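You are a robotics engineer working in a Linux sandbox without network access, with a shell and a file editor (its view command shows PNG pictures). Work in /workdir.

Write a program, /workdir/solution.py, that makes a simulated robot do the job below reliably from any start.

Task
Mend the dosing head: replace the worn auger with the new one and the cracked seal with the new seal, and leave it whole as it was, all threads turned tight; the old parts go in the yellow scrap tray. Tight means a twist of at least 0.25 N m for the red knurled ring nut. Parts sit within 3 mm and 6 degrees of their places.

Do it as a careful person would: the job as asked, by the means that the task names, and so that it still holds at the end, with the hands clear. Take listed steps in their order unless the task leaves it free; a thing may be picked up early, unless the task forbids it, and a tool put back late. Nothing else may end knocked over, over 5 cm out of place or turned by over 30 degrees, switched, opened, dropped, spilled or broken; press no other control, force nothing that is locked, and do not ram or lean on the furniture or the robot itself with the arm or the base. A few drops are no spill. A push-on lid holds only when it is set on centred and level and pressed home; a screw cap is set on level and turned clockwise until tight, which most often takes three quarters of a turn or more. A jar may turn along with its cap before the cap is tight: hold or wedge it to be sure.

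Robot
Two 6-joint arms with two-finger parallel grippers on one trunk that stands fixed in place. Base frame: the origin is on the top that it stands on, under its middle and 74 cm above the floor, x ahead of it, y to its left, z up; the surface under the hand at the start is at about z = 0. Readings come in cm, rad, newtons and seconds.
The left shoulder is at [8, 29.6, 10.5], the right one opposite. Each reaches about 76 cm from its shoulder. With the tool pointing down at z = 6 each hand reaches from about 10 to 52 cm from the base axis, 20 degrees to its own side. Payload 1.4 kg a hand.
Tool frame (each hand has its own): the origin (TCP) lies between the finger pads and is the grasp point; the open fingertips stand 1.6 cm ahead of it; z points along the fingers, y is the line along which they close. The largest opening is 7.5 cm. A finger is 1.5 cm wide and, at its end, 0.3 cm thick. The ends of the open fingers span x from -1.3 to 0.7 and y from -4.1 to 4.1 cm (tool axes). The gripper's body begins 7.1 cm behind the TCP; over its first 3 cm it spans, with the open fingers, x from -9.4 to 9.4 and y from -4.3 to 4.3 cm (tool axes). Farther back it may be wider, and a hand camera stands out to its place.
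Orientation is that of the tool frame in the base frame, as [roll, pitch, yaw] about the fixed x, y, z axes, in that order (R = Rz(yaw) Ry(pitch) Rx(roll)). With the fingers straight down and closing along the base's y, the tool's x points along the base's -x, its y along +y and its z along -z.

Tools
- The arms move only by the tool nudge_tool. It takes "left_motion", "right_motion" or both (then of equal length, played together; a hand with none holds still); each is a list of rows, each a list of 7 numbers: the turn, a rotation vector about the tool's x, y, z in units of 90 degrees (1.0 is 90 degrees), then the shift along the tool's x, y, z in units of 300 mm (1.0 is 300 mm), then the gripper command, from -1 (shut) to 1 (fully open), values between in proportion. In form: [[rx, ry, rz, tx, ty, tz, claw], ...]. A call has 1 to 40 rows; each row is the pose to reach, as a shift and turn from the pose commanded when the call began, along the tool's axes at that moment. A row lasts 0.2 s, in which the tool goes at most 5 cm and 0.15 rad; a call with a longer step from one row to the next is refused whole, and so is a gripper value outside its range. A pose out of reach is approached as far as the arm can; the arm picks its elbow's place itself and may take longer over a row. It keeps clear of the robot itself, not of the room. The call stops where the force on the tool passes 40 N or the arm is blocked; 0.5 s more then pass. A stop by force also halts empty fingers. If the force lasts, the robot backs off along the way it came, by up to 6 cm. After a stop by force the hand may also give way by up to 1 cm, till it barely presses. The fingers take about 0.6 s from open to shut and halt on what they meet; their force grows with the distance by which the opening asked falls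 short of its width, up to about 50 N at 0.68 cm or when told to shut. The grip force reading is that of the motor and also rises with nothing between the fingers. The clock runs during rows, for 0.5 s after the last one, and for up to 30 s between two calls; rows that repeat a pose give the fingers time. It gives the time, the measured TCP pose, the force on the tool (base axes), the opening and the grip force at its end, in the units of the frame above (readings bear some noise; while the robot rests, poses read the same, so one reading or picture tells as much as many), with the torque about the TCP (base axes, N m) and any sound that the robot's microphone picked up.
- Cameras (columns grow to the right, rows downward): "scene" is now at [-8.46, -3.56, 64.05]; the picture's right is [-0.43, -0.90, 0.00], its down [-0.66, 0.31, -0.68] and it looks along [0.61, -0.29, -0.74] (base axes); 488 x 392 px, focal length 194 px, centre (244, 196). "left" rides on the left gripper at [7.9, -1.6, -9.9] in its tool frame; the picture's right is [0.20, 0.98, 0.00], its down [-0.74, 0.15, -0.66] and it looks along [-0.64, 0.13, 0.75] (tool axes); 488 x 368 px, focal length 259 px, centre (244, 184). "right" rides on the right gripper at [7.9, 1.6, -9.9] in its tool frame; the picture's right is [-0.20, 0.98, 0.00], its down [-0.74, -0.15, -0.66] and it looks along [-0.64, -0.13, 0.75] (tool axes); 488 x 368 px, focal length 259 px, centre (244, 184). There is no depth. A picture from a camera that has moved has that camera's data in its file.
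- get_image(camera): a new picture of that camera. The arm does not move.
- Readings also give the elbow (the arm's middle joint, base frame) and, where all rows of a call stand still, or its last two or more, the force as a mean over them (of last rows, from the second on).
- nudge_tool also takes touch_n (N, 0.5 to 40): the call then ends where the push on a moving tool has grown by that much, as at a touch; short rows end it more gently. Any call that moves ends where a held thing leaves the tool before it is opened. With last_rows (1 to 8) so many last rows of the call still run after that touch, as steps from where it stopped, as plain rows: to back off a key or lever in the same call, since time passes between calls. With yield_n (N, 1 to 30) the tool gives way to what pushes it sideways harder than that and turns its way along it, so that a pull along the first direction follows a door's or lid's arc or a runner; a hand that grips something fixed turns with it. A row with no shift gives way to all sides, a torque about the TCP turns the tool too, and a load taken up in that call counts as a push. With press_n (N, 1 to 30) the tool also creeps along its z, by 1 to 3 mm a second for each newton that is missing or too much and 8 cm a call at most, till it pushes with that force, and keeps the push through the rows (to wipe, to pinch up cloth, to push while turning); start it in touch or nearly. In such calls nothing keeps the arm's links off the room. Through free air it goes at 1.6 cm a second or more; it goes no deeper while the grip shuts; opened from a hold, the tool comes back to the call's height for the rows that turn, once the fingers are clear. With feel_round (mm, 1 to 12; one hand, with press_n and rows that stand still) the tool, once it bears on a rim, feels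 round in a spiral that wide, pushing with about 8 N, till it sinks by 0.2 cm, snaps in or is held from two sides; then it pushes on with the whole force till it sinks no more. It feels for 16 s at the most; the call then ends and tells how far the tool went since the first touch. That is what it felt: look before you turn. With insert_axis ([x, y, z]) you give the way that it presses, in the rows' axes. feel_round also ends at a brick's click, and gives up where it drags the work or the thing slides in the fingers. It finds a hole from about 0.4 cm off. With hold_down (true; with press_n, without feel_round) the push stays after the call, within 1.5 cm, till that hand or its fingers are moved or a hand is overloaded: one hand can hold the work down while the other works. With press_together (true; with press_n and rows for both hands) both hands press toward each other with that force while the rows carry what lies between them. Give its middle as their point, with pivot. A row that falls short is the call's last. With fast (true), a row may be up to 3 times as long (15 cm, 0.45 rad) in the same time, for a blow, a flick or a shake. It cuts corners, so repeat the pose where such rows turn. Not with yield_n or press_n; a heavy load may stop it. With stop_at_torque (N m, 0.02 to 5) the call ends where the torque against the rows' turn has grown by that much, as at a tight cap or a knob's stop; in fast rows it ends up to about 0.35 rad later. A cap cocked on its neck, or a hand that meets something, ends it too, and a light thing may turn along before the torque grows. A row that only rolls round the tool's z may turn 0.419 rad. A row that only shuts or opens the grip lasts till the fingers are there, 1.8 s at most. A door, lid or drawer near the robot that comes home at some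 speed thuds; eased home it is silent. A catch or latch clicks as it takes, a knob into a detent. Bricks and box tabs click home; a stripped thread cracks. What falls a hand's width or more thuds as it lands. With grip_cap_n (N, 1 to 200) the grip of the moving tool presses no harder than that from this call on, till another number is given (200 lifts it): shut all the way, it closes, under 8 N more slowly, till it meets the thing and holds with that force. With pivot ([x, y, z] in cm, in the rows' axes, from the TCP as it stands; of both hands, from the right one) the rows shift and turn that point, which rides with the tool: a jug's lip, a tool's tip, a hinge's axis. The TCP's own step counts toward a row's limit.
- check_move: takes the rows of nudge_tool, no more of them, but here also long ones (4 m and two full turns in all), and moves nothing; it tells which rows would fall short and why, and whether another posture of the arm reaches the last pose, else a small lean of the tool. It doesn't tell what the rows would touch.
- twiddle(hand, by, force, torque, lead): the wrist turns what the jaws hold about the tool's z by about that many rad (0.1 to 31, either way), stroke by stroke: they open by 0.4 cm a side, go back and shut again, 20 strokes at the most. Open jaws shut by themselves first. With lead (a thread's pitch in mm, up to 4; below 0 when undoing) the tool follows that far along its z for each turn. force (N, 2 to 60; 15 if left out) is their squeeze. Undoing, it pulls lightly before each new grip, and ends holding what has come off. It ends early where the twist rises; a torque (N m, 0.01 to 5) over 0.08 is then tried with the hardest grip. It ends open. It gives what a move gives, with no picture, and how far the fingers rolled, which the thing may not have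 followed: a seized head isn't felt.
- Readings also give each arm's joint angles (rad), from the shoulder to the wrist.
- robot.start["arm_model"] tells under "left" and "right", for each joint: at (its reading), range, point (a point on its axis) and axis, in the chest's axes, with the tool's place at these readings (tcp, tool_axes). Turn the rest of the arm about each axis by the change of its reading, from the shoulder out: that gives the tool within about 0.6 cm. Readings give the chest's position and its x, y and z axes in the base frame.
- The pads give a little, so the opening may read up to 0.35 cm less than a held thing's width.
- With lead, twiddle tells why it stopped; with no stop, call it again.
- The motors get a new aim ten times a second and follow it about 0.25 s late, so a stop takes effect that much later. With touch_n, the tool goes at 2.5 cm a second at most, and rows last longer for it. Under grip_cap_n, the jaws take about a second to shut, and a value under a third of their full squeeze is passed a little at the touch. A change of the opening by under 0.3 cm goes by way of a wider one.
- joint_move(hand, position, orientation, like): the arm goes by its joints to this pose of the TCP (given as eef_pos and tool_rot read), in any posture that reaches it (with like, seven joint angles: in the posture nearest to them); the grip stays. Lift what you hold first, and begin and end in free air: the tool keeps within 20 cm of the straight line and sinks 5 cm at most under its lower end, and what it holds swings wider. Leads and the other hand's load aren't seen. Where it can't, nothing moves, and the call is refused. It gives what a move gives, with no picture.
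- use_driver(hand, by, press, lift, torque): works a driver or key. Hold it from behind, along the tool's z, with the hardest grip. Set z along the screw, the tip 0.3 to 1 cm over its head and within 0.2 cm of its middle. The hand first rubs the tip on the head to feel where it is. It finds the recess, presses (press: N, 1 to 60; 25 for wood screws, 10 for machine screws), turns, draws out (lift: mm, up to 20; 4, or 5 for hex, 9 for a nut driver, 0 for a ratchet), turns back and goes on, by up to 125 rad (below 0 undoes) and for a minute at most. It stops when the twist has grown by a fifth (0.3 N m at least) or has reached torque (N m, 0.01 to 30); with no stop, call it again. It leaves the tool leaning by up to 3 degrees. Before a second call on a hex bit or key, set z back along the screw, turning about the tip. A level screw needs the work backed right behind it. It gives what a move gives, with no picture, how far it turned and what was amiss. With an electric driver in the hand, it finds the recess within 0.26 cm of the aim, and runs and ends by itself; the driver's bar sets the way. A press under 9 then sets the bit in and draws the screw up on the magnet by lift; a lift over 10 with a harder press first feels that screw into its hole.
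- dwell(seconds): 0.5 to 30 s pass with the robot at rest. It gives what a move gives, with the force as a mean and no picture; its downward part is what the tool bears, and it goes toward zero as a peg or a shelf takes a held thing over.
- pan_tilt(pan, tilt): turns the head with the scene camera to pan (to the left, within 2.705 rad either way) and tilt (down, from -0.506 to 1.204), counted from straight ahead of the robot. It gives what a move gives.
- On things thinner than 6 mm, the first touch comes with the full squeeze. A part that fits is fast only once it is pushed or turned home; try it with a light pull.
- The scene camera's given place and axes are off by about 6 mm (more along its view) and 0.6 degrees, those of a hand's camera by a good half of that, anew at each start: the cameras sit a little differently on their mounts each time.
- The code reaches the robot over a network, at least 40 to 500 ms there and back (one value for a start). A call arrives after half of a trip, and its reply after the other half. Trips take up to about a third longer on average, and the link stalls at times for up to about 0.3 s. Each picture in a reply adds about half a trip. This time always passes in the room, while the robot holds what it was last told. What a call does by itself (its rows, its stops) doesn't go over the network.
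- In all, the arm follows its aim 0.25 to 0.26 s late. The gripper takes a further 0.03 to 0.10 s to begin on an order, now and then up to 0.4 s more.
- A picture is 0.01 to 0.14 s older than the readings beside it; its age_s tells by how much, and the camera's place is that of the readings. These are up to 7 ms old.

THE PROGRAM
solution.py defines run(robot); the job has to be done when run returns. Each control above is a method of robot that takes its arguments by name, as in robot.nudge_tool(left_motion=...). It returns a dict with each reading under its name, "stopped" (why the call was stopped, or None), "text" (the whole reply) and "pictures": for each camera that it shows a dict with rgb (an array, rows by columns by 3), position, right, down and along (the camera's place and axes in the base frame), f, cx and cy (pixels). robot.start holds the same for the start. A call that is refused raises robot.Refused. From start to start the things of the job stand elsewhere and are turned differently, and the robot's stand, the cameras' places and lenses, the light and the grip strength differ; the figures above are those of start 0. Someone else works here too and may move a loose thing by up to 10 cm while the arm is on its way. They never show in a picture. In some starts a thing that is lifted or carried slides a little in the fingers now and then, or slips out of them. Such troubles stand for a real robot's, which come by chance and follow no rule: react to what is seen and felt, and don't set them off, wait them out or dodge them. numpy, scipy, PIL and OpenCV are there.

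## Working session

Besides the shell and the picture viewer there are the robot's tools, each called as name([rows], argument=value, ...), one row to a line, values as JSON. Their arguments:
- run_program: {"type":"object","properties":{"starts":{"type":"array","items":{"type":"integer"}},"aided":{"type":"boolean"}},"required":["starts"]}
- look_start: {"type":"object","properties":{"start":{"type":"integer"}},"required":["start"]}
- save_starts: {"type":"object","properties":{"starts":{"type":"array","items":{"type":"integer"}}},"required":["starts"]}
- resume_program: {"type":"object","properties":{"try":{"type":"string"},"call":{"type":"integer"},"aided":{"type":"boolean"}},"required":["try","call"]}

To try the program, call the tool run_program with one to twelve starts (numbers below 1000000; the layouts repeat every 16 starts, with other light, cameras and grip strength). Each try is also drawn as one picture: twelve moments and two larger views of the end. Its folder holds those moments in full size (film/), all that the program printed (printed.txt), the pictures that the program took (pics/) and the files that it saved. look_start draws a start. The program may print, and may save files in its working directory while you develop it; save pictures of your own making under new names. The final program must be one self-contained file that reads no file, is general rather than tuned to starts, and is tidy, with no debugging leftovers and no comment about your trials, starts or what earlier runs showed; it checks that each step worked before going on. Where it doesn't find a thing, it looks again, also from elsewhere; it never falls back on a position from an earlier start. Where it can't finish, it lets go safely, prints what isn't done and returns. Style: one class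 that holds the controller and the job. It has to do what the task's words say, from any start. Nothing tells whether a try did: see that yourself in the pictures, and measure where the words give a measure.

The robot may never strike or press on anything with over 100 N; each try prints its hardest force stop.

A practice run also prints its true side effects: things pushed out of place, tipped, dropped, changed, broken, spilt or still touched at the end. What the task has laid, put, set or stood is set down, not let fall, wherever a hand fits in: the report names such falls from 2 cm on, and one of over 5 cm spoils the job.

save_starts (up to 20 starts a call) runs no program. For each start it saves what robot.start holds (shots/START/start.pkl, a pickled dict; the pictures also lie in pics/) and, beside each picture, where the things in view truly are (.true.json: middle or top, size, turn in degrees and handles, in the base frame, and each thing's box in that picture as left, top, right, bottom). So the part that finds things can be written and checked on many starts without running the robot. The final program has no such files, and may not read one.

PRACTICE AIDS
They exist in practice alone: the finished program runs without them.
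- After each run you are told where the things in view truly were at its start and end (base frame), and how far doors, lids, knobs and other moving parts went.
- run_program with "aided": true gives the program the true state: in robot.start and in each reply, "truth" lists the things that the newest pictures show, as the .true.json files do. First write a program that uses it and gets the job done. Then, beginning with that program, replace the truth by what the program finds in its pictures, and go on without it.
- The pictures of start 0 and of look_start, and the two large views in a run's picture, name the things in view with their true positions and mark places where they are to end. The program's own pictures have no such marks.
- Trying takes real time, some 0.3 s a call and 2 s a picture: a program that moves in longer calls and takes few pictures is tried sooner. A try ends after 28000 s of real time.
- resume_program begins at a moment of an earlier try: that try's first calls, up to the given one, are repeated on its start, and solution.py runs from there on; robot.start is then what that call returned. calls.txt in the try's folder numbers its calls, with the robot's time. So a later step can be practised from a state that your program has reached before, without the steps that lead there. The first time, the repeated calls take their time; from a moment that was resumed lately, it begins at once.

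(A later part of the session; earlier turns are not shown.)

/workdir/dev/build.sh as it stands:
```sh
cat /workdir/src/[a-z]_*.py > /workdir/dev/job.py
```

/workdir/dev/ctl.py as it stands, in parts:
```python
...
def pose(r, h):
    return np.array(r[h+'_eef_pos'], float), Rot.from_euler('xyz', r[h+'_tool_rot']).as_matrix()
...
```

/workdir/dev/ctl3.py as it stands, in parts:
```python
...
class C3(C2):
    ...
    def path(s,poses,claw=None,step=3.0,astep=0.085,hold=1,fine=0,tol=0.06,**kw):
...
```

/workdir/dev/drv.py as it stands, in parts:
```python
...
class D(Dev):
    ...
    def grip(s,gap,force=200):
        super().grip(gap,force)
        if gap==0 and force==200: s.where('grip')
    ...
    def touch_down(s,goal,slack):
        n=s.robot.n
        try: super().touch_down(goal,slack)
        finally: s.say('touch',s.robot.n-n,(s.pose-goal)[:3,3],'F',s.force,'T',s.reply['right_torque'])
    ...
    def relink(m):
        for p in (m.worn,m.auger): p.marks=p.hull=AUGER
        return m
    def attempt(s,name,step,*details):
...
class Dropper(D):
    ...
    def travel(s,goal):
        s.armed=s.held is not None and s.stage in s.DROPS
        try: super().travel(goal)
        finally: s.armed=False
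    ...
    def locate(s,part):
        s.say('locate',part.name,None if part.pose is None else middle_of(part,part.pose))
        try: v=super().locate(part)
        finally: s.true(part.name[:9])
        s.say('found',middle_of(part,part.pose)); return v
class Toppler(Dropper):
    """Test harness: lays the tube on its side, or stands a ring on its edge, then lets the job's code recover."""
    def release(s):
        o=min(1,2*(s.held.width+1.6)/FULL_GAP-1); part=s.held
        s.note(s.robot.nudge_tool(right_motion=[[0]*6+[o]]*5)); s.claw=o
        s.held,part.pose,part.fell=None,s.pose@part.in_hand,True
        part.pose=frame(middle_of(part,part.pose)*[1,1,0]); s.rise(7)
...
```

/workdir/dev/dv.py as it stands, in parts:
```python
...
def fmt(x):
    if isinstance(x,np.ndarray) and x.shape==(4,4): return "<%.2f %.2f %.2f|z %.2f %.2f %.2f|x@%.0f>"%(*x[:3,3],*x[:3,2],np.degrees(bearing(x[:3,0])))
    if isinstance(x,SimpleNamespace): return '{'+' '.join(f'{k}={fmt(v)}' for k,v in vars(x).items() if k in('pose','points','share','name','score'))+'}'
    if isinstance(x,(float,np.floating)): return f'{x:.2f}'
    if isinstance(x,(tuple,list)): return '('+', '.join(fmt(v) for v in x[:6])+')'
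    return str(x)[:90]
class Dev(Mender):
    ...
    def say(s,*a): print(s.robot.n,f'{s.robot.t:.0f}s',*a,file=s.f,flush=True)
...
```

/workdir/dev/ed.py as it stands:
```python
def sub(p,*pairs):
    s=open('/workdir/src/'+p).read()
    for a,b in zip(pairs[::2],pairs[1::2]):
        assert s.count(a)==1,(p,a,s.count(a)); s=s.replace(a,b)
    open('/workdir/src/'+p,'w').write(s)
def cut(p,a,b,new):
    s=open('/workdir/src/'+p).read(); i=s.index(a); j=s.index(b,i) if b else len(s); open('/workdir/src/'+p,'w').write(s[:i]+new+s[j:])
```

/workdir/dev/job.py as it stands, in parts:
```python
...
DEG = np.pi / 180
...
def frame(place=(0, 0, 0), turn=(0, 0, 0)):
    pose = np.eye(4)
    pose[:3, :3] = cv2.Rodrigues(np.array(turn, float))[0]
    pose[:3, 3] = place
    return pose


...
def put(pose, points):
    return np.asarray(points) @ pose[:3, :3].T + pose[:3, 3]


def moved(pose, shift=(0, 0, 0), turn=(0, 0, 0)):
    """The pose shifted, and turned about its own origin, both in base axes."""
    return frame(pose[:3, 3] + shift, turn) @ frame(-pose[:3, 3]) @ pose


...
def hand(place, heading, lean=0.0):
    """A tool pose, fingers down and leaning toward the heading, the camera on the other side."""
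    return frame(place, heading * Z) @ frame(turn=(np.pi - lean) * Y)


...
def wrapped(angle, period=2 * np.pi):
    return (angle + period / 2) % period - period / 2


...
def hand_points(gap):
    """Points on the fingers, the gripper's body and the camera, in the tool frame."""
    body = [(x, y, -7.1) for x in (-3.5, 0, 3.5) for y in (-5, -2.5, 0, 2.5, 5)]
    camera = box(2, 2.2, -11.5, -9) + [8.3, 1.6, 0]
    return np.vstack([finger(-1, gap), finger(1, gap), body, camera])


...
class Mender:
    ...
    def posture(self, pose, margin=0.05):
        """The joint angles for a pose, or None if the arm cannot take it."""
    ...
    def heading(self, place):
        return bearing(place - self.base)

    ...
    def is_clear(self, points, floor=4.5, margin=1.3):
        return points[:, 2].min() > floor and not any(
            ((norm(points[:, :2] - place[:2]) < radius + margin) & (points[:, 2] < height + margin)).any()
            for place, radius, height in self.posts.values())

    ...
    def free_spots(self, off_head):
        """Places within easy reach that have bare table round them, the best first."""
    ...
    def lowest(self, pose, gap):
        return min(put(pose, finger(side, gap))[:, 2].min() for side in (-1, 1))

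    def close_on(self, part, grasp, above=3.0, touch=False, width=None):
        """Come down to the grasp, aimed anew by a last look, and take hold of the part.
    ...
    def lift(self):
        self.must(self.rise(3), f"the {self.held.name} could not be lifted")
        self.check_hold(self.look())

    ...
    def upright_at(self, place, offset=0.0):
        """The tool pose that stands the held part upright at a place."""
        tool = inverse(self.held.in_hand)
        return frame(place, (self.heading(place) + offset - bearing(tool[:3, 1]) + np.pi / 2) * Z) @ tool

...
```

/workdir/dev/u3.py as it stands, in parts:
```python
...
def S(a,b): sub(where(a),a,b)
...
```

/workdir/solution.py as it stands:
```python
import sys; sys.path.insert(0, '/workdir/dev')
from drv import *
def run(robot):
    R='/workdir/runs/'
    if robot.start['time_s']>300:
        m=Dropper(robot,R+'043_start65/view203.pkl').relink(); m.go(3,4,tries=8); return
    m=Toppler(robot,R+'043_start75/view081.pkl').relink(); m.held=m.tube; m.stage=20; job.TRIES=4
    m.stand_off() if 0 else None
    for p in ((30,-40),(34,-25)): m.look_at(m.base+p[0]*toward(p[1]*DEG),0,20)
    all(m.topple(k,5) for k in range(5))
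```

```bash
cd /workdir/dev && cat u3.py | head -30 && python - <<'E'
from u3 import *
S("tipping = frame(turn=80 * DEG * Y * np.sign(tube.in_hand[0, 2]) * (tube.in_hand[2, 2] < -0.55))",
  "tipping = frame(turn=76 * DEG * Y * np.sign(tube.in_hand[0, 2]) * (tube.in_hand[2, 2] < -0.4))")
E
cd /workdir && sh dev/build.sh && sed -n '/class Toppler/,$p' dev/drv.py
```

```text
from ed import *
import glob,os
def where(t):
    f=[os.path.basename(p) for p in glob.glob('/workdir/src/*.py') if t in open(p).read()]; assert len(f)==1,(t,f); return f[0]
def S(a,b): sub(where(a),a,b)
if __name__=='__main__':
    S("TRAY_FLOOR = 0.4\n","TRAY_FLOOR = 0.4\nTRAY_ROOM = (7.0, 5.0)          # how far from its middle the tray's walls leave room\n")
    S("""    where it was last seen; in_hand is its pose in the tool frame while it is held.
""","""    where it was last seen; in_hand is its pose in the tool frame while it is held; fell says
    that it last left the fingers without being set down.
""")
    S("pose=None, in_hand=None)","pose=None, in_hand=None, fell=False)")
    S("        self.head = None\n","        self.head = None\n        self.tray = None\n")
    S("""        crowding = (self.blocked(points) * np.interp(points[..., 2], [3, 12], [1, 0.05])).sum(1)
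""","""        taken = self.blocked(points)
        if self.tray is not None:
            taken &= (abs(put(inverse(self.tray), points)[..., :2]) > TRAY_ROOM).any(-1)
        crowding = (taken * np.interp(points[..., 2], [3, 12], [1, 0.05])).sum(1)
""")
    S('''        """The middle of the scrap tray's floor, and the heading of its long sides."""''','''        """The pose of the scrap tray: the middle of its floor, with x along its long sides."""''')
    S("return place, (angle + 90 * (sides[1] > sides[0])) * DEG","return frame(place, (angle + 90 * (sides[1] > sides[0])) * DEG * Z)")
    S("""        middle, length = self.find_tray()
        along = toward(length) * np.sign(toward(length) @ (middle - self.base))
        spot = middle + along * (3.5 if part.marks is AUGER else -2.2)
        across = self.heading(spot) + wrapped(length + np.pi / 2 - self.heading(spot), np.pi)
""","""        self.tray = self.find_tray()
        along, across, _, middle = self.tray[:3].T
        spot = middle + along * np.sign(along @ (middle - self.base)) * (3.5 if part.marks is AUGER else -2.2)
        across = self.heading(spot) + wrapped(bearing(across) - self.heading(spot), np.pi)
""")
class Toppler(Dropper):
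    """Test harness: lays the tube on its side, or stands a ring on its edge, then lets the job's code recover."""
    def release(s):
        o=min(1,2*(s.held.width+1.6)/FULL_GAP-1); part=s.held
        s.note(s.robot.nudge_tool(right_motion=[[0]*6+[o]]*5)); s.claw=o
        s.held,part.pose,part.fell=None,s.pose@part.in_hand,True
        part.pose=frame(middle_of(part,part.pose)*[1,1,0]); s.rise(7)
    def topple(s,k,seed):
        rng=np.random.default_rng(seed*100+k); t=s.tube
        if not s.attempt('pick',s.carry,t,s.pick_tube,lambda p:None): return False
        spots=s.free_spots(13); spots=spots[(spots[:,1]>-42)&(spots[:,1]<-28)]
        for _ in range(500):
            spot=spots[rng.integers(min(len(spots),25))]; up=s.upright_at(spot+Z*1.2,rng.uniform(-1.3,1.3)); a=rng.uniform(0,6.28)
            piv=spot+Z*3.8; tilt=frame(piv,toward(a+np.pi/2)*62*DEG)@frame(-piv)@up
            if s.posture(up) is not None and s.posture(tilt) is not None and s.posture(moved(tilt,7*Z)) is not None and s.is_clear(put(tilt,hand_points(4)),1.0): break
        s.say('TOPPLE toward %.0f rel'%(wrapped(a-s.heading(spot))/DEG),spot)
        s.travel(moved(up,Z*2)); s.line(moved(tilt,Z*2)); s.line(tilt); s.release()
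        return s.attempt('recover',s.carry,t,s.pick_tube,s.park_tube)
```

resume_program(try="043_start75", call=81, aided=true)

```text
start 75: the program ran to its end; ended at 291 s after 79 calls; force stops 0; side effects: none; picture: runs/051_start75/film.png
truly, at the start (base frame, cm): new seal middle [46.7, -17.3, 0.4], turned -174.0 degrees; dosing tube middle [33.6, -20.2, 10.4], turned -45.0 degrees; new auger middle [54.6, -37.5, 1.0], turned -75.0 degrees; red knurled ring nut middle [33.6, -20.2, 6.1], turned -45.0 degrees; worn auger middle [33.6, -20.2, 9.5], turned -45.0 degrees; yellow scrap tray top [18.7, -4.6, 0.4], turned -45.0 degrees; nail brush middle [38.9, 29.0, 1.7], turned -53.0 degrees; auger holder middle [45.8, -38.1, 1.3], turned -37.0 degrees; torch middle [26.2, 38.9, 2.2], turned -31.0 degrees; leaflet middle [61.6, -4.6, 13.3], turned -40.0 degrees; yellow scrap tray middle [18.7, -4.6, 1.8], turned -45.0 degrees
truly, at the end (base frame, cm): new seal middle [46.7, -17.3, 0.4], turned -174.0 degrees; brass backing ring middle [33.6, -20.2, 6.4], turned -44.0 degrees; dosing tube middle [26.0, -47.3, 3.6], turned -107.0 degrees; new auger middle [54.6, -37.5, 1.0], turned -75.0 degrees; red knurled ring nut middle [27.2, -41.8, 1.7], turned 96.0 degrees; worn auger middle [33.6, -20.2, 9.5], turned -45.0 degrees; yellow scrap tray top [18.7, -4.6, 0.4], turned -45.0 degrees; nail brush middle [38.9, 29.0, 1.7], turned -53.0 degrees; auger holder middle [45.8, -38.1, 1.3], turned -37.0 degrees; torch middle [26.2, 38.9, 2.2], turned -31.0 degrees; yellow scrap tray middle [18.7, -4.6, 1.8], turned -45.0 degrees; leaflet middle [61.6, -4.6, 13.3], turned -40.0 degrees
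Trying to recover: the tube lay on its side
Trying to recover: the tube lay on its side
Trying to recover: the tube lay on its side
Trying to recover: the fingers did not get hold of the tube
```

```bash
cd /workdir && cut -c1-220 runs/051_start75/dev.txt | head -70
```

```text
85 141s SAVED 21
85 141s TOPPLE toward 91 rel [ 36.49 -41.99   0.  ]
91 155s locate tube [ 36.24 -43.35   1.62]
95 161s     T dosing tube [37.5, -39.6, 2.6] -63.0 82
95 161s found [ 36.37 -39.99   3.07]
98 165s tube_heading [ 36.37 -39.99   3.07] 1.35 -> 1.35
98 165s roomiest -> (7.51, <36.37 -39.99 3.07|z 0.04 0.17 -0.98|x@77>)
103 176s grip <36.62 -39.84 3.24|z 0.04 0.17 -0.99|x@77> F [-0.83 -0.61  3.03] T [-0.02, 0.03, 0.02] gap 5.64
103 176s roomiest -> (5.64, <36.51 -44.95 3.94|z 0.06 0.12 -0.99|x@64>)
106 182s touch 1 [-0.15  0.06  0.88] F [-2.5 -3.6  9.1] T [-0.05, 0.0, 0.03]
106 182s let go tube <36.36 -44.89 3.33|z 0.05 0.13 -0.99|x@64> F [-2.5 -3.6  9.1] T [-0.05, 0.0, 0.03] gap 5.64
109 187s SETBACK Setback the tube lay on its side ['pick_tube']
112 191s locate tube [ 36.39 -44.6    1.62]
114 197s     T dosing tube [37.1, -44.7, 2.6] -78.0 82
114 197s found [ 36.06 -45.11   2.86]
117 202s tube_heading [ 36.06 -45.11   2.86] 1.12 -> 1.12
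117 202s roomiest -> (7.47, <36.06 -45.11 2.86|z -0.28 -0.58 -0.77|x@64>)
122 213s grip <36.30 -44.82 3.09|z -0.28 -0.58 -0.76|x@64> F [-0.14 -0.61  1.45] T [0.07, 0.04, 0.05] gap 5.66
122 213s roomiest -> (5.66, <29.04 -43.41 3.99|z -0.32 -0.54 -0.78|x@60>)
125 223s touch 1 [0.16 0.23 1.23] F [-2.7 -1.7  5.6] T [-0.02, 0.1, -0.02]
125 223s let go tube <29.19 -43.18 3.73|z 0.32 0.54 -0.78|x@59> F [-2.7 -1.7  5.6] T [-0.02, 0.1, -0.02] gap 5.66
128 227s SETBACK Setback the tube lay on its side ['pick_tube']
131 231s locate tube [ 29.25 -43.01   1.62]
133 235s     T dosing tube [28.7, -44.9, 3.6] -118.0 0
133 235s found [ 27.56 -44.22   2.36]
136 239s tube_heading [ 27.56 -44.22   2.36] 3.12 -> 3.12
136 239s roomiest -> (7.47, <27.56 -44.22 2.36|z 0.64 -0.01 -0.77|x@179>)
140 249s grip <27.45 -45.21 1.92|z 0.65 -0.02 -0.76|x@179> F [-1.34  1.58  3.45] T [-0.02, 0.05, -0.05] gap 5.72
140 249s roomiest -> (5.72, <25.98 -41.99 4.14|z -0.39 -0.69 -0.61|x@-123>)
145 265s touch 3 [0.12 0.02 0.08] F [-2.1 -0.9 13. ] T [0.33, -0.05, 0.03]
145 265s let go tube <26.10 -41.98 2.72|z 0.23 0.33 -0.91|x@-120> F [-2.1 -0.9 13. ] T [0.33, -0.05, 0.03] gap 5.73
148 270s SETBACK Setback the tube lay on its side ['pick_tube']
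151 274s locate tube [ 26.39 -42.2    1.62]
153 279s     T dosing tube [26.0, -47.3, 3.6] -107.0 0
153 279s found [ 26.12 -41.71   2.  ]
158 288s grip <26.21 -41.71 5.92|z 0.43 -0.25 -0.87|x@150> F [-0.53 -0.37  1.  ] T [0.01, 0.06, 0.04] gap 0.0
158 288s SETBACK Setback the fingers did not get hold of the tube ['pick_tube', 'close_on']
```

View /workdir/runs/051_start75/film.png

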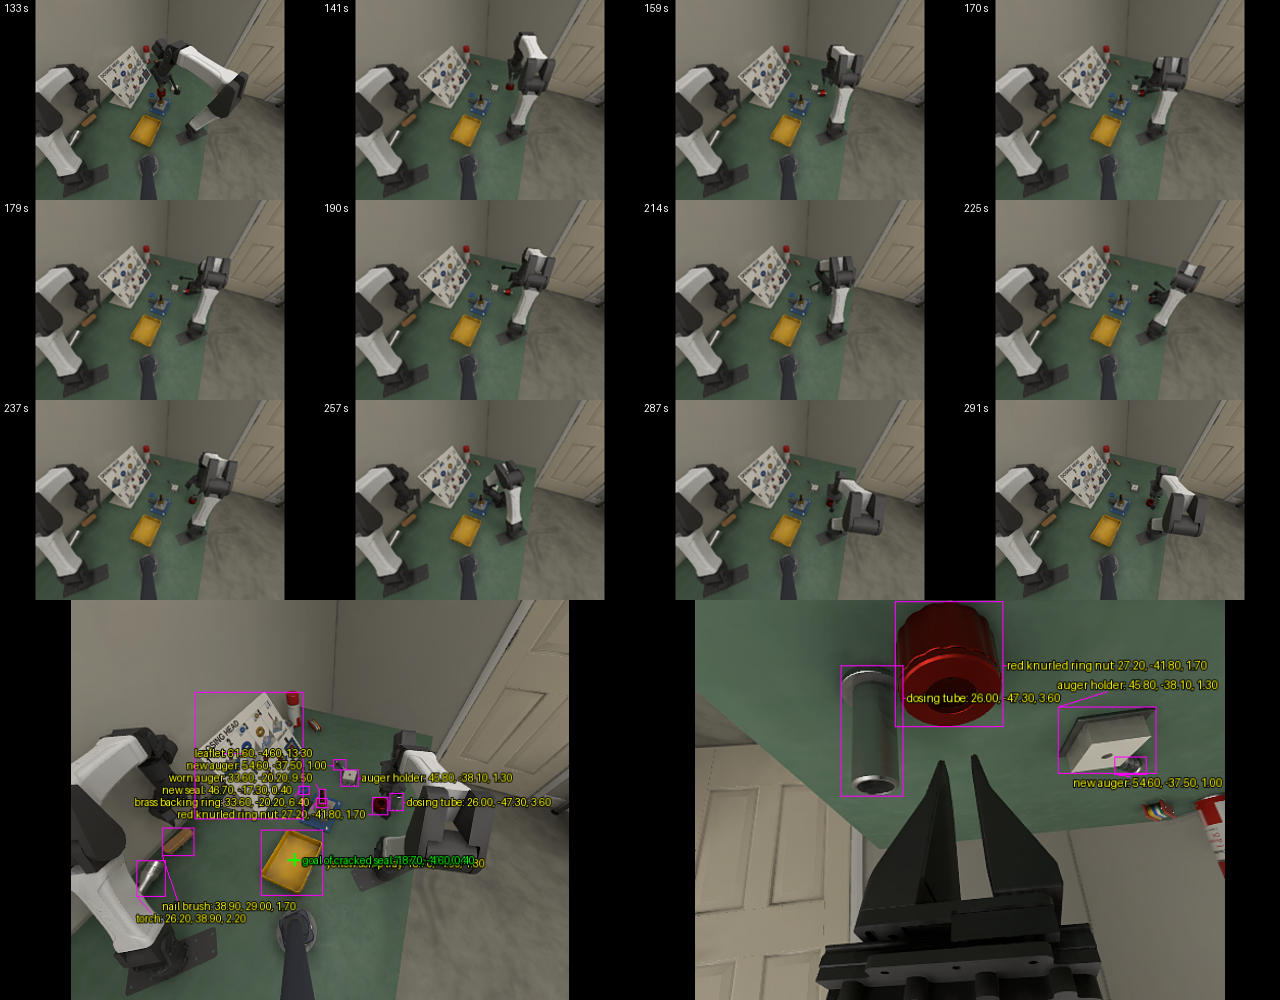

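```bash
cd /workdir && cp -r src src_051 && cat dev/driver.py && cp dev/driver.py solution.py
```

```text
import sys; sys.path.insert(0, '/workdir/dev')
from drv import *
def run(robot):
    m=D(robot); m.PEEK=False; m.go(tries=8)
```

run_program(starts=[64,81,89,58,43,76,77,62,47], aided=true)

```text
start 64: the program ran to its end; ended at 673 s after 376 calls; force stops 0; side effects: none; picture: runs/052_start64/film.png
truly, at the start (base frame, cm): new seal middle [29.8, -34.7, 0.4], turned -44.0 degrees; dosing tube middle [40.7, -27.2, 10.4], turned -45.0 degrees; new auger middle [60.9, -37.2, 0.9], turned 84.0 degrees; red knurled ring nut middle [40.7, -27.2, 6.1], turned -45.0 degrees; yellow scrap tray top [25.8, -11.7, 0.4], turned -45.0 degrees; nail brush middle [46.0, 21.9, 1.7], turned -53.0 degrees; torch middle [33.2, 31.8, 2.2], turned -31.0 degrees; yellow scrap tray middle [25.8, -11.7, 1.8], turned -45.0 degrees; auger holder middle [52.8, -35.2, 1.3], turned -27.0 degrees
truly, at the end (base frame, cm): dosing tube middle [40.7, -27.2, 10.4], turned -84.0 degrees; red knurled ring nut middle [40.7, -27.2, 6.1], turned 119.0 degrees; worn auger middle [29.8, -14.2, 1.4], turned -45.0 degrees; cracked seal middle [26.0, -9.7, 0.8], turned 0.0 degrees; yellow scrap tray top [25.8, -11.7, 0.4], turned -45.0 degrees; nail brush middle [46.0, 21.9, 1.7], turned -53.0 degrees; torch middle [33.2, 31.8, 2.2], turned -31.0 degrees; auger holder middle [52.8, -35.2, 1.3], turned -27.0 degrees; yellow scrap tray middle [25.8, -11.7, 1.8], turned -45.0 degrees
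The dosing head is mended.

start 81: the program ran to its end; ended at 634 s after 360 calls; force stops 0; side effects: none; picture: runs/052_start81/film.png
truly, at the start (base frame, cm): new seal middle [53.7, -20.7, 0.4], turned 38.0 degrees; dosing tube middle [33.6, -20.2, 10.4], turned -45.0 degrees; new auger middle [39.4, -30.9, 1.0], turned -164.0 degrees; red knurled ring nut middle [33.6, -20.2, 6.1], turned -45.0 degrees; yellow scrap tray top [18.7, -4.6, 0.4], turned -45.0 degrees; nail brush middle [38.9, 29.0, 1.7], turned -53.0 degrees; auger holder middle [49.5, -28.3, 1.3], turned -45.0 degrees; torch middle [26.2, 38.9, 2.2], turned -31.0 degrees; leaflet middle [59.4, -4.1, 13.3], turned -41.0 degrees; yellow scrap tray middle [18.7, -4.6, 1.8], turned -45.0 degrees
truly, at the end (base frame, cm): dosing tube middle [33.6, -20.2, 10.4], turned -65.0 degrees; red knurled ring nut middle [33.6, -20.2, 6.1], turned 85.0 degrees; worn auger middle [18.6, -2.6, 1.4], turned -44.0 degrees; cracked seal middle [22.7, -6.4, 0.8], turned -20.0 degrees; yellow scrap tray top [18.7, -4.6, 0.4], turned -45.0 degrees; nail brush middle [38.9, 29.0, 1.7], turned -53.0 degrees; torch middle [26.2, 38.9, 2.2], turned -31.0 degrees; auger holder middle [49.5, -28.3, 1.3], turned -45.0 degrees; leaflet middle [59.4, -4.1, 13.3], turned -41.0 degrees; yellow scrap tray middle [18.7, -4.6, 1.8], turned -45.0 degrees
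The dosing head is mended.

start 89: the program ran to its end; ended at 734 s after 370 calls; force stops 0; side effects: none; picture: runs/052_start89/film.png
truly, at the start (base frame, cm): new seal middle [56.3, -35.6, 0.4], turned 76.0 degrees; dosing tube middle [33.6, -20.2, 10.4], turned -45.0 degrees; new auger middle [47.1, -17.4, 1.0], turned 147.0 degrees; red knurled ring nut middle [33.6, -20.2, 6.1], turned -45.0 degrees; yellow scrap tray top [18.7, -4.6, 0.4], turned -45.0 degrees; nail brush middle [38.9, 29.0, 1.7], turned -53.0 degrees; auger holder middle [49.5, -28.3, 1.3], turned -45.0 degrees; torch middle [26.2, 38.9, 2.2], turned -31.0 degrees; leaflet middle [61.1, -5.1, 13.3], turned -49.0 degrees; yellow scrap tray middle [18.7, -4.6, 1.8], turned -45.0 degrees
truly, at the end (base frame, cm): dosing tube middle [33.6, -20.2, 10.4], turned -79.0 degrees; red knurled ring nut middle [33.6, -20.2, 6.1], turned -46.0 degrees; worn auger middle [15.2, -1.8, 1.4], turned -51.0 degrees; cracked seal middle [19.7, -5.7, 0.8], turned -19.0 degrees; yellow scrap tray top [18.7, -4.6, 0.4], turned -45.0 degrees; nail brush middle [38.9, 29.0, 1.7], turned -53.0 degrees; torch middle [26.2, 38.9, 2.2], turned -31.0 degrees; auger holder middle [49.5, -28.3, 1.3], turned -45.0 degrees; leaflet middle [61.1, -5.1, 13.3], turned -49.0 degrees; yellow scrap tray middle [18.7, -4.6, 1.8], turned -45.0 degrees
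The dosing head is mended.

start 58: the program ran to its end; ended at 739 s after 382 calls; force stops 0; side effects: none; picture: runs/052_start58/film.png
truly, at the start (base frame, cm): new seal middle [49.5, -18.1, 0.4], turned 31.0 degrees; dosing tube middle [33.6, -20.2, 10.4], turned -45.0 degrees; new auger middle [53.5, -38.2, 1.0], turned -53.0 degrees; red knurled ring nut middle [33.6, -20.2, 6.1], turned -45.0 degrees; worn auger middle [33.6, -20.2, 9.5], turned -45.0 degrees; yellow scrap tray top [18.7, -4.6, 0.4], turned -45.0 degrees; nail brush middle [38.9, 29.0, 1.7], turned -53.0 degrees; auger holder middle [49.7, -35.5, 1.3], turned -53.0 degrees; torch middle [26.2, 38.9, 2.2], turned -31.0 degrees; leaflet middle [59.5, -3.2, 13.3], turned -37.0 degrees; yellow scrap tray middle [18.7, -4.6, 1.8], turned -45.0 degrees
truly, at the end (base frame, cm): dosing tube middle [33.6, -20.2, 10.4], turned -71.0 degrees; red knurled ring nut middle [33.6, -20.2, 6.1], turned 21.0 degrees; worn auger middle [15.9, -2.5, 1.4], turned -49.0 degrees; cracked seal middle [20.4, -6.4, 0.8], turned -18.0 degrees; yellow scrap tray top [18.7, -4.6, 0.4], turned -45.0 degrees; nail brush middle [38.9, 29.0, 1.7], turned -53.0 degrees; torch middle [26.2, 38.9, 2.2], turned -31.0 degrees; auger holder middle [49.2, -34.7, 1.3], turned -59.0 degrees; leaflet middle [59.5, -3.2, 13.3], turned -37.0 degrees; yellow scrap tray middle [18.7, -4.6, 1.8], turned -45.0 degrees
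Trying to fit the new seal: the new seal is no longer where it was
Trying to fit the new auger: the fingers did not get hold of the new auger
The dosing head is mended.

start 43: the program ran to its end; ended at 667 s after 344 calls; force stops 0; side effects: none; picture: runs/052_start43/film.png
truly, at the start (base frame, cm): new seal middle [46.7, -17.3, 0.4], turned -174.0 degrees; dosing tube middle [33.6, -20.2, 10.4], turned -45.0 degrees; new auger middle [54.6, -37.5, 1.0], turned -75.0 degrees; red knurled ring nut middle [33.6, -20.2, 6.1], turned -45.0 degrees; yellow scrap tray top [18.7, -4.6, 0.4], turned -45.0 degrees; nail brush middle [38.9, 29.0, 1.7], turned -53.0 degrees; auger holder middle [45.8, -38.1, 1.3], turned -37.0 degrees; torch middle [26.2, 38.9, 2.2], turned -31.0 degrees; leaflet middle [61.6, -4.6, 13.3], turned -40.0 degrees; yellow scrap tray middle [18.7, -4.6, 1.8], turned -45.0 degrees
truly, at the end (base frame, cm): dosing tube middle [33.6, -20.1, 10.4], turned -72.0 degrees; red knurled ring nut middle [33.6, -20.2, 6.1], turned 86.0 degrees; worn auger middle [16.9, -1.9, 1.4], turned -45.0 degrees; cracked seal middle [20.8, -5.4, 0.8], turned -17.0 degrees; yellow scrap tray top [18.7, -4.6, 0.4], turned -45.0 degrees; nail brush middle [38.9, 29.0, 1.7], turned -53.0 degrees; torch middle [26.2, 38.9, 2.2], turned -31.0 degrees; auger holder middle [45.8, -38.1, 1.3], turned -37.0 degrees; yellow scrap tray middle [18.7, -4.6, 1.8], turned -45.0 degrees; leaflet middle [61.6, -4.6, 13.3], turned -40.0 degrees
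The dosing head is mended.

start 76: the program ran to its end; ended at 674 s after 369 calls; force stops 0; side effects: none; picture: runs/052_start76/film.png
truly, at the start (base frame, cm): new seal middle [48.1, -41.9, 0.4], turned 60.0 degrees; dosing tube middle [33.6, -20.2, 10.4], turned -45.0 degrees; new auger middle [31.5, -26.0, 1.8], turned -145.0 degrees; red knurled ring nut middle [33.6, -20.2, 6.1], turned -45.0 degrees; yellow scrap tray top [18.7, -4.6, 0.4], turned -45.0 degrees; nail brush middle [38.9, 29.0, 1.7], turned -53.0 degrees; auger holder middle [49.5, -28.3, 1.3], turned -45.0 degrees; torch middle [26.2, 38.9, 2.2], turned -31.0 degrees; leaflet middle [60.9, -6.5, 13.3], turned -49.0 degrees; yellow scrap tray middle [18.7, -4.6, 1.8], turned -45.0 degrees
truly, at the end (base frame, cm): dosing tube middle [33.6, -20.2, 10.4], turned -48.0 degrees; red knurled ring nut middle [33.6, -20.2, 6.1], turned -23.0 degrees; worn auger middle [16.0, -1.6, 1.4], turned -44.0 degrees; cracked seal middle [20.5, -5.8, 0.8], turned -16.0 degrees; yellow scrap tray top [18.7, -4.6, 0.4], turned -45.0 degrees; nail brush middle [38.9, 29.0, 1.7], turned -53.0 degrees; torch middle [26.2, 38.9, 2.2], turned -31.0 degrees; auger holder middle [49.5, -28.3, 1.3], turned -45.0 degrees; yellow scrap tray middle [18.7, -4.6, 1.8], turned -45.0 degrees; leaflet middle [60.9, -6.5, 13.3], turned -49.0 degrees
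Trying to fit the new auger: the hand met something on its way down (the hand fell short)
The dosing head is mended.

start 77: the program ran to its end; ended at 704 s after 360 calls; force stops 0; side effects: none; picture: runs/052_start77/film.png
truly, at the start (base frame, cm): new seal middle [32.2, -37.9, 0.4], turned 27.0 degrees; dosing tube middle [33.6, -20.2, 10.4], turned -45.0 degrees; new auger middle [44.8, -37.2, 1.0], turned 135.0 degrees; red knurled ring nut middle [33.6, -20.2, 6.1], turned -45.0 degrees; yellow scrap tray top [18.7, -4.6, 0.4], turned -45.0 degrees; nail brush middle [38.9, 29.0, 1.7], turned -53.0 degrees; auger holder middle [49.5, -28.3, 1.3], turned -45.0 degrees; torch middle [26.2, 38.9, 2.2], turned -31.0 degrees; leaflet middle [55.1, -5.7, 13.3], turned -30.0 degrees; yellow scrap tray middle [18.7, -4.6, 1.8], turned -45.0 degrees
truly, at the end (base frame, cm): dosing tube middle [33.6, -20.2, 10.4], turned -46.0 degrees; red knurled ring nut middle [33.6, -20.2, 6.1], turned 63.0 degrees; worn auger middle [16.6, -2.2, 1.4], turned -47.0 degrees; cracked seal middle [20.7, -6.2, 0.8], turned -18.0 degrees; yellow scrap tray top [18.7, -4.6, 0.4], turned -45.0 degrees; nail brush middle [38.9, 29.0, 1.7], turned -53.0 degrees; torch middle [26.2, 38.9, 2.2], turned -31.0 degrees; leaflet middle [55.1, -5.7, 13.3], turned -30.0 degrees; auger holder middle [49.5, -28.3, 1.3], turned -45.0 degrees; yellow scrap tray middle [18.7, -4.6, 1.8], turned -45.0 degrees
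The dosing head is mended.

start 62: the program ran to its end; ended at 750 s after 405 calls; force stops 0; side effects: none; picture: runs/052_start62/film.png
truly, at the start (base frame, cm): new seal middle [29.9, -41.8, 0.4], turned 156.0 degrees; dosing tube middle [33.6, -20.2, 10.4], turned -45.0 degrees; new auger middle [57.6, -32.9, 1.0], turned 92.0 degrees; red knurled ring nut middle [33.6, -20.2, 6.1], turned -45.0 degrees; yellow scrap tray top [18.7, -4.6, 0.4], turned -45.0 degrees; nail brush middle [38.9, 29.0, 1.7], turned -53.0 degrees; auger holder middle [49.5, -28.3, 1.3], turned -45.0 degrees; torch middle [26.2, 38.9, 2.2], turned -31.0 degrees; leaflet middle [52.6, -0.8, 13.3], turned -40.0 degrees; yellow scrap tray middle [18.7, -4.6, 1.8], turned -45.0 degrees
truly, at the end (base frame, cm): dosing tube middle [33.6, -20.1, 10.4], turned -65.0 degrees; red knurled ring nut middle [33.6, -20.2, 6.1], turned 119.0 degrees; worn auger middle [15.4, -4.3, 1.3], turned -46.0 degrees; cracked seal middle [19.7, -6.8, 0.8], turned -15.0 degrees; yellow scrap tray top [18.7, -4.6, 0.4], turned -45.0 degrees; nail brush middle [38.9, 29.0, 1.7], turned -53.0 degrees; torch middle [26.2, 38.9, 2.2], turned -31.0 degrees; leaflet middle [52.6, -0.8, 13.3], turned -40.0 degrees; auger holder middle [49.5, -28.3, 1.3], turned -45.0 degrees; yellow scrap tray middle [18.7, -4.6, 1.8], turned -45.0 degrees
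Trying to take off the brass ring: the brass ring has slipped out of the fingers
The dosing head is mended.

start 47: the program ran to its end; ended at 684 s after 377 calls; force stops 0; side effects: none; picture: runs/052_start47/film.png
truly, at the start (base frame, cm): new seal middle [54.3, -40.6, 0.4], turned 24.0 degrees; dosing tube middle [33.6, -20.2, 10.4], turned -45.0 degrees; new auger middle [40.2, -33.7, 1.0], turned -174.0 degrees; red knurled ring nut middle [33.6, -20.2, 6.1], turned -45.0 degrees; yellow scrap tray top [18.7, -4.6, 0.4], turned -45.0 degrees; nail brush middle [38.9, 29.0, 1.7], turned -53.0 degrees; auger holder middle [49.5, -28.3, 1.3], turned -45.0 degrees; torch middle [26.2, 38.9, 2.2], turned -31.0 degrees; leaflet middle [59.9, -8.7, 13.3], turned -50.0 degrees; yellow scrap tray middle [18.7, -4.6, 1.8], turned -45.0 degrees
truly, at the end (base frame, cm): dosing tube middle [33.6, -20.2, 10.4], turned -47.0 degrees; red knurled ring nut middle [33.6, -20.2, 6.1], turned 64.0 degrees; worn auger middle [17.3, -1.6, 1.4], turned -48.0 degrees; cracked seal middle [21.3, -5.4, 0.8], turned -17.0 degrees; yellow scrap tray top [18.7, -4.6, 0.4], turned -45.0 degrees; nail brush middle [38.9, 29.0, 1.7], turned -53.0 degrees; torch middle [26.2, 38.9, 2.2], turned -31.0 degrees; auger holder middle [49.5, -28.3, 1.3], turned -45.0 degrees; yellow scrap tray middle [18.7, -4.6, 1.8], turned -45.0 degrees; leaflet middle [59.9, -8.7, 13.3], turned -50.0 degrees
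The dosing head is mended.
```

```bash
cd /workdir && cd dev && python rep.py 052 | cut -c1-250; cd ..; for s in 58 76 62; do echo == $s; grep -n -B7 -A9 SETBACK runs/052_start$s/dev.txt | cut -c1-190; done
```

```text
052_start43 calls [15, 76, 15, 16, 18, 28, 29, 59, 87] lands [1, 1, 1] bears [2, 3, 13] fine 10  0.56] ['0.61', '-0.01'] seal[33.6 -20.1 5.6]/0 back[33.6 -20.2 6.4]/0 auge[33.6 -20.1 9.5]/0
052_start47 calls [15, 76, 14, 18, 21, 47, 29, 67, 89] lands [1, 1, 1] bears [2, 2, 16] fine 13  0.57] ['0.60', '-0.04'] seal[33.6 -20.2 5.6]/0 back[33.6 -20.1 6.4]/0 auge[33.6 -20.2 9.5]/0
052_start58 calls [15, 74, 15, 17, 18, 57, 26, 70, 89] lands [1, 1, 1] bears [2, 2, 7] fine 14  0.6] ['0.58', '-0.04'] seal[33.6 -20.1 5.6]/0 back[33.6 -20.1 6.4]/0 auge[33.6 -20.2 9.5]/0
      144 264s SETBACK Setback the new seal is no longer where it was ['pick_ring', 'close_on']
      235 438s SETBACK Setback the fingers did not get hold of the new auger ['pick_auger', 'close_on']
052_start62 calls [15, 75, 16, 34, 19, 34, 27, 57, 127] lands [2, 1, 1] bears [3, 2, 10] fine 31  0.56] ['0.58', '-0.04'] seal[33.6 -20.1 5.6]/0 back[33.6 -20.1 6.4]/0 auge[33.6 -20.1 9.5]/0
      118 210s SETBACK Setback the brass ring has slipped out of the fingers ['park_ring', 'set_down', 'travel', 'track', 'play', 'play', 'check_fingers']
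052_start64 calls [15, 83, 17, 17, 17, 26, 28, 52, 120] lands [1, 1, 1] bears [2, 4, 2] fine 30  0.61] ['0.65', '0.07'] seal[40.7 -27.2 5.6]/0 back[40.6 -27.2 6.4]/0 auge[40.6 -27.2 9.5]/0
052_start76 calls [15, 74, 14, 17, 19, 29, 26, 83, 91] lands [1, 1, 1] bears [3, 2, 28] fine 13  0.57] ['0.58', '-0.01'] seal[33.6 -20.1 5.6]/0 back[33.6 -20.1 6.4]/0 auge[33.6 -20.2 9.5]/0
      202 341s SETBACK Setback the hand met something on its way down (the hand fell short) ['pick_auger', 'close_on', 'touch_down', 'touch_down', 'must']
052_start77 calls [15, 83, 17, 16, 19, 25, 27, 65, 92] lands [1, 1, 1] bears [2, 2, 17] fine 14  0.6] ['0.58', '-0.00'] seal[33.6 -20.1 5.6]/0 back[33.5 -20.2 6.4]/0 auge[33.6 -20.2 9.5]/0
052_start81 calls [15, 75, 16, 16, 19, 26, 26, 55, 111] lands [1, 1, 1] bears [3, 3, 4] fine 32  0.61] ['0.60', '0.03'] seal[33.6 -20.2 5.6]/0 back[33.6 -20.1 6.4]/0 auge[33.6 -20.2 9.5]/0
052_start89 calls [15, 83, 14, 17, 18, 47, 27, 64, 84] lands [1, 1, 1] bears [2, 2, 14] fine 9  0.57] ['0.60', '-0.01'] seal[33.6 -20.2 5.6]/0 back[33.6 -20.1 6.4]/0 auge[33.6 -20.2 9.5]/0
== 58
21-128 238s grip <33.37 -20.13 7.53|z 0.01 0.01 -1.00|x@-160> F [ 0.11 -0.55  2.6 ] T [-0.05, -0.03, 0.04] gap 4.01
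22-130 239s hold True <0.36 0.00 1.88|z 0.01 0.00 -1.00|x@-116> -> <0.35 0.00 1.88|z 0.01 -0.00 -1.00|x@-116>
23-135 248s touch 2 [0.12 0.03 0.64] F [ 0.3 -0.2  9.3] T [0.05, 0.0, -0.07]
24-135 248s let go cracked seal <20.16 -6.29 2.93|z 0.01 -0.00 -1.00|x@-135> F [ 0.3 -0.2  9.3] T [0.05, 0.0, -0.07] gap 4.01
25-139 254s in_tray cracked seal -> True
26-139 254s SAVED 5
27-142 260s roomiest -> (5.57, <49.09 -18.31 2.08|z 0.17 -0.04 -0.98|x@165>)
28:144 264s SETBACK Setback the new seal is no longer where it was ['pick_ring', 'close_on']
29-151 276s roomiest -> (5.59, <53.98 -20.34 2.11|z 0.32 -0.11 -0.94|x@161>)
30-159 292s touch 4 [ 0.16 -0.08 -0.09] F [0.3 1.1 6. ] T [-0.17, 0.09, -0.06]
31-161 295s grip <53.91 -20.01 2.24|z 0.33 -0.11 -0.94|x@161> F [-2.49 -0.27  1.73] T [-0.05, -0.02, -0.05] gap 4.11
32-163 297s hold True <0.48 0.00 1.64|z -0.32 -0.00 -0.95|x@160> -> <0.41 0.01 1.65|z -0.32 -0.00 -0.95|x@160>
33-167 307s touch 3 [-0.06 -0.    0.33] F [-1.   1.6  6.7] T [-0.09, -0.09, -0.06]
34-167 307s let go new seal <39.29 -33.00 2.03|z 0.32 -0.03 -0.95|x@175> F [-1.   1.6  6.7] T [-0.09, -0.09, -0.06] gap 4.11
35-173 317s roomiest -> (5.69, <39.70 -33.11 1.75|z 0.00 -0.00 -1.00|x@145>)
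36-180 331s touch 4 [ 0.03 -0.02 -0.05] F [ 2.7 -0.2  8.4] T [-0.24, 0.2, -0.01]
37-182 334s grip <39.54 -33.05 1.98|z -0.01 -0.00 -1.00|x@145> F [ 0.4  -0.33  4.28] T [-0.07, 0.03, -0.02] gap 4.1
--
53-217 398s bear 2.5 [-0.18 -0.03  6.83] off 0 F [-3.7 -1.9 -1.8]
54-218 400s bear 3 [-0.21  0.07  6.42] off 0 F [ 1.8 -0.4  8.6]
55-218 400s let go brass ring <33.22 -20.15 7.99|z -0.01 -0.00 -1.00|x@-160> F [ 1.8 -0.4  8.6] T [0.06, -0.09, -0.08] gap 4.04
56-222 406s SAVED 7
57-227 421s roomiest -> (3.20, <54.27 -37.62 2.15|z 0.40 0.31 -0.87|x@-142>)
58-233 435s touch 2 [0.44 0.04 0.45] F [ 0.6 -0.3  1.4] T [0.05, 0.08, -0.04]
59-235 438s grip <55.66 -37.01 2.39|z 0.42 0.30 -0.86|x@-141> F [-0.01  0.08  1.77] T [-0.04, 0.09, 0.04] gap 0.68
60:235 438s SETBACK Setback the fingers did not get hold of the new auger ['pick_auger', 'close_on']
61-240 445s roomiest -> (3.20, <54.24 -38.60 2.31|z 0.40 0.55 -0.74|x@-157>)
62-248 462s touch 3 [ 0.09 -0.05  0.32] F [-0.1 -0.5  4.7] T [-0.08, 0.0, -0.01]
63-250 464s grip <54.86 -37.86 2.54|z 0.40 0.55 -0.74|x@-157> F [-2.59  0.72  2.02] T [-0.06, 0.01, 0.02] gap 1.77
64-252 466s hold True <-1.60 0.00 2.93|z 0.78 0.00 -0.63|x@-25> -> <-1.85 0.01 3.08|z 0.78 -0.01 -0.63|x@-25>
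65-252 466s roomiest -> (4.20, <38.53 -41.98 2.14|z 0.35 0.56 -0.75|x@-153>)
66-256 477s touch 3 [ 0.23 -0.12  0.29] F [-0.2 -0.3  3.7] T [0.02, 0.03, 0.02]
67-256 477s let go new auger <38.76 -42.10 2.43|z 0.36 0.56 -0.75|x@-153> F [-0.2 -0.3  3.7] T [0.02, 0.03, 0.02] gap 1.77
68-262 486s roomiest -> (4.20, <36.20 -44.10 2.04|z 0.37 0.33 -0.87|x@41>)
69-270 506s touch 3 [-0.05  0.07  0.14] F [-2.7 -1.5  5. ] T [-0.08, 0.06, -0.11]
== 76
45-188 315s land [-0.12 -0.04  7.43]
46-189 318s bear 2.5 [-0.13  0.11  6.86] off 0 F [-3.4 -2.  -1.3]
47-190 320s bear 3 [-0.05 -0.11  6.33] off -0 F [1.  0.1 8.1]
48-190 320s let go brass ring <33.68 -20.60 7.88|z -0.02 -0.01 -1.00|x@-162> F [1.  0.1 8.1] T [0.14, -0.09, 0.12] gap 4.04
49-194 324s SAVED 7
50-197 328s roomiest -> (3.20, <32.77 -28.39 2.92|z -0.19 0.48 -0.86|x@130>)
51-202 341s touch 1 [0.12 0.06 1.62] F [ 1.7 -5.3  9.6] T [0.09, -0.09, -0.04]
52:202 341s SETBACK Setback the hand met something on its way down (the hand fell short) ['pick_auger', 'close_on', 'touch_down', 'touch_down', 'must']
53-208 351s roomiest -> (3.20, <32.84 -28.53 3.01|z -0.10 0.54 -0.83|x@135>)
54-216 368s touch 4 [-0.05  0.05 -0.01] F [ 1.8 -1.7  5. ] T [-0.19, 0.15, 0.16]
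55-218 370s grip <32.74 -28.32 2.99|z -0.10 0.54 -0.83|x@135> F [ 0.48 -0.91  1.94] T [0.06, 0.03, 0.04] gap 1.74
56-220 371s hold True <-1.86 0.00 0.25|z 0.86 0.00 0.51|x@-151> -> <-1.76 0.02 0.32|z 0.86 -0.02 0.51|x@-151>
57-220 371s roomiest -> (4.20, <39.91 -39.96 2.08|z 0.08 0.56 -0.82|x@116>)
58-224 382s touch 3 [ 0.01 -0.07  0.32] F [ 0.8 -0.7  3.8] T [-0.01, 0.05, 0.0]
59-224 382s let go new auger <39.91 -40.03 2.39|z 0.09 0.56 -0.82|x@116> F [ 0.8 -0.7  3.8] T [-0.01, 0.05, 0.0] gap 1.74
60-230 393s roomiest -> (4.20, <39.56 -36.32 1.65|z 0.16 -0.47 -0.87|x@-71>)
61-236 407s touch 2 [0.01 0.1  0.49] F [-1.3  0.4  6.2] T [0.5, 0.26, -0.01]
== 62
10-102 184s touch 3 [-0.01 -0.41  0.4 ] F [1.8 1.6 6.2] T [-0.15, 0.13, 0.04]
11-102 184s let go worn auger <18.35 -1.25 4.14|z -0.12 -0.14 -0.98|x@-135> F [1.8 1.6 6.2] T [-0.15, 0.13, 0.04] gap 1.78
12-106 189s in_tray worn auger -> True
13-106 189s SAVED 3
14-109 194s roomiest -> (5.61, <35.01 -19.92 7.98|z 0.00 0.00 -1.00|x@-161>)
15-114 203s grip <34.97 -19.75 8.12|z 0.00 -0.00 -1.00|x@-161> F [ 0.3  -0.58  2.54] T [0.11, 0.06, 0.02] gap 4.0
16-116 205s hold True <0.13 0.00 1.84|z 0.03 -0.00 -1.00|x@-116> -> <0.03 -0.01 1.84|z 0.03 0.00 -1.00|x@-116>
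17:118 210s SETBACK Setback the brass ring has slipped out of the fingers ['park_ring', 'set_down', 'travel', 'track', 'play', 'play', 'check_fingers']
18-123 217s roomiest -> (5.61, <29.32 -31.36 1.61|z 0.00 0.00 -1.00|x@-139>)
19-130 230s touch 4 [-0.09  0.09  0.1 ] F [ 1.9  0.  10.8] T [0.2, 0.21, -0.04]
20-132 232s grip <29.39 -31.20 1.81|z 0.00 0.00 -1.00|x@-138> F [ 1.47 -0.92  4.47] T [0.01, 0.01, -0.03] gap 4.14
21-134 234s hold True <0.15 0.00 1.57|z -0.02 0.00 -1.00|x@-138> -> <0.14 -0.02 1.57|z -0.01 0.00 -1.00|x@-138>
22-137 245s touch 2 [0.21 0.01 0.45] F [1.7 0.4 5.8] T [-0.02, 0.1, 0.03]
23-137 245s let go brass ring <23.29 -49.57 2.02|z 0.02 -0.01 -1.00|x@131> F [1.7 0.4 5.8] T [-0.02, 0.1, 0.03] gap 4.14
24-140 249s SAVED 4
25-143 255s roomiest -> (5.65, <34.95 -19.76 7.29|z 0.00 0.00 -1.00|x@-161>)
26-147 262s grip <35.22 -19.64 7.39|z 0.01 0.00 -1.00|x@-161> F [ 0.34 -0.3   3.19] T [0.01, -0.06, -0.01] gap 3.95
```

```bash
cd /workdir && grep -n "SAVED\|let go brass" runs/052_start81/dev.txt | cut -c1-150 && sed -n '1,/class Toppler/p' dev/drv.py | cut -c1-200
```

```text
2:15 26s SAVED 1
8:90 153s SAVED 2
13:106 179s SAVED 3
18:119 203s let go brass ring <24.62 -44.96 2.50|z -0.01 0.02 -1.00|x@141> F [-0.6 -0.6  8.5] T [-0.11, -0.05, 0.0] gap 4.04
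19:122 207s SAVED 4
26:141 234s SAVED 5
38:167 277s SAVED 6
49:189 320s let go brass ring <31.95 -20.14 7.91|z -0.02 -0.01 -1.00|x@-158> F [2.2 0.1 6.7] T [0.03, -0.01, -0.06] gap 4.15
50:193 324s SAVED 7
70:248 438s SAVED 8
113:359 630s SAVED 9
114:360 634s SAVED 10
import sys, traceback
from dv import *
import job
class D(Dev):
    TRACE=('tube_heading','sight_plate','sight_stack','roomiest','nut_rise','stands','in_tray')
    PEEK=False
    def grip(s,gap,force=200):
        super().grip(gap,force)
        if gap==0 and force==200: s.where('grip')
    def roll(s,angle,*a,**k):
        o=s.offset(); r=super().roll(angle,*a,**k)
        if abs(angle)==0.02: s.say('fine %.3f'%(o-s.offset()),s.reply['right_torque'])
        if not r: s.say('roll %.2f of %.2f'%(o-s.offset(),angle),'z %.2f'%s.pose[2,3],'T',s.reply['right_torque'],s.gap,(s.reply['stopped'] or '')[:90])
        return r
    def bear(s,poses,*a):
        super().bear(poses,*a); h=s.head[:3,3]
        s.say('bear',*a,s.foot()-h,'off %.0f'%(s.offset(s.held.in_hand[:3,3])/DEG),'F',s.force)
    def land(s,*a):
        super().land(*a); s.say('land',s.foot()-s.head[:3,3])
        if s.PEEK: s.look(); s.true(s.held.name[:6])
    def check_hold(s,v):
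        a=s.held.in_hand; r=super().check_hold(v); s.say('hold',r,fmt(a),'->',fmt(s.held.in_hand)); return r
    def touch_down(s,goal,slack):
        n=s.robot.n
        try: super().touch_down(goal,slack)
        finally: s.say('touch',s.robot.n-n,(s.pose-goal)[:3,3],'F',s.force,'T',s.reply['right_torque'])
    def let_go(s,*a):
        s.where('let go',s.held.name); super().let_go(*a)
    def relink(m):
        for p in (m.worn,m.auger): p.marks=p.hull=AUGER
        return m
    def attempt(s,name,step,*details):
        def f(*d):
            try: step(*d)
            except Exception as e:
                s.say('SETBACK',type(e).__name__,e,[f.name for f in traceback.extract_tb(sys.exc_info()[2])][2:]); raise
        r=super().attempt(name,f,*details); s.stage=getattr(s,'stage',0)+1
        if s.stage==1: s.say('head',fmt(s.head))
        if r: s.save(str(s.stage))
        return r
    def steps(s): return super().steps()[s.first:s.last]
    def go(s,first=0,last=99,tries=5):
        job.TRIES=tries; s.first,s.last,s.stage=first,last,first
        try: s.mend()
        except Exception:
            t=traceback.format_exc(); s.say(t[-900:]); print(t[-300:]); s.look()
class Dropper(D):
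    """Test harness: loses the held part once in mid-travel, in the steps listed."""
    DROPS=()
    def travel(s,goal):
        s.armed=s.held is not None and s.stage in s.DROPS
        try: super().travel(goal)
        finally: s.armed=False
    def track(s,way,*a,**k):
        if getattr(s,'armed',False):
            s.armed=False; s.DROPS=[d for d in s.DROPS if d!=s.stage]
            f=np.random.default_rng(int(abs(s.head[0,3])*1e4)+s.stage).uniform(*s.SHARE)
            super().track(way[:max(1,int(len(way)*f))],*a,**k); s.where('INJECTED DROP',s.held.name)
            o=min(1,2*(s.held.width+1.2)/FULL_GAP-1)
            s.note(s.robot.nudge_tool(right_motion=[[0]*6+[o]]*4+[[0]*6+[-1]]*4)); s.check_fingers()
        return super().track(way,*a,**k)
    SHARE=(0.2,0.8)
    def locate(s,part):
        s.say('locate',part.name,None if part.pose is None else middle_of(part,part.pose))
        try: v=super().locate(part)
        finally: s.true(part.name[:9])
        s.say('found',middle_of(part,part.pose)); return v
class Toppler(Dropper):
```

```bash
cd /workdir && cat >> dev/drv.py <<'E'
    def edge(s,k,seed):
        rng=np.random.default_rng(seed*100+k); r=s.brass
        s.grip(5.6); s.locate(r); p=r.pose[:3,3]
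        for off in rng.permutation([-90,90,-70,70,-110,110]):
            g=hand(p,s.heading(p)+off*DEG,-42*DEG)
            g=moved(g,p+Z*0.4-put(g,[0.1,0,1.1]))
            g=moved(g,Z*(-s.lowest(g,0)))
            if s.posture(g) is not None and s.posture(moved(g,Z*3)) is not None: break
        s.close_on(r,g,2.5,touch=True); s.lift()
        spots=s.free_spots(13); spots=spots[(spots[:,1]>-44)&(spots[:,1]<-28)]
        for _ in range(500):
            spot=spots[rng.integers(min(len(spots),25))]
            for flip in (1,-1):
                a=s.heading(spot)+rng.uniform(-1.6,1.6)
                t=s.upright_at(spot+Z*3,wrapped(a-s.heading(spot))); c=put(t@r.in_hand,Z*0.4)
                t=frame(c)@frame(turn=-t[:3,1]*90*DEG)@frame(-c)@t
                t=moved(t,Z*(2.1-c[2]))
                ok=s.posture(t) is not None and s.posture(moved(t,7*Z)) is not None and s.is_clear(put(t,hand_points(4)),0.3)
                if ok: break
            if ok: break
        s.say('EDGE',ok,fmt(t),fmt(t@r.in_hand))
        s.travel(moved(t,Z*3)); s.touch_down(t,2.5); s.release()
        return s.attempt('recover',s.carry,r,s.pick_ring,s.park_ring)
E
cat > solution.py <<'E'
import sys; sys.path.insert(0, '/workdir/dev')
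from drv import *
def run(robot):
    R='/workdir/runs/'
    m=Toppler(robot,R+'052_start81/state_4.pkl').relink(); m.stage=20; job.TRIES=5
    all(m.edge(k,1) for k in range(4))
E
```

```text
(no output)
```

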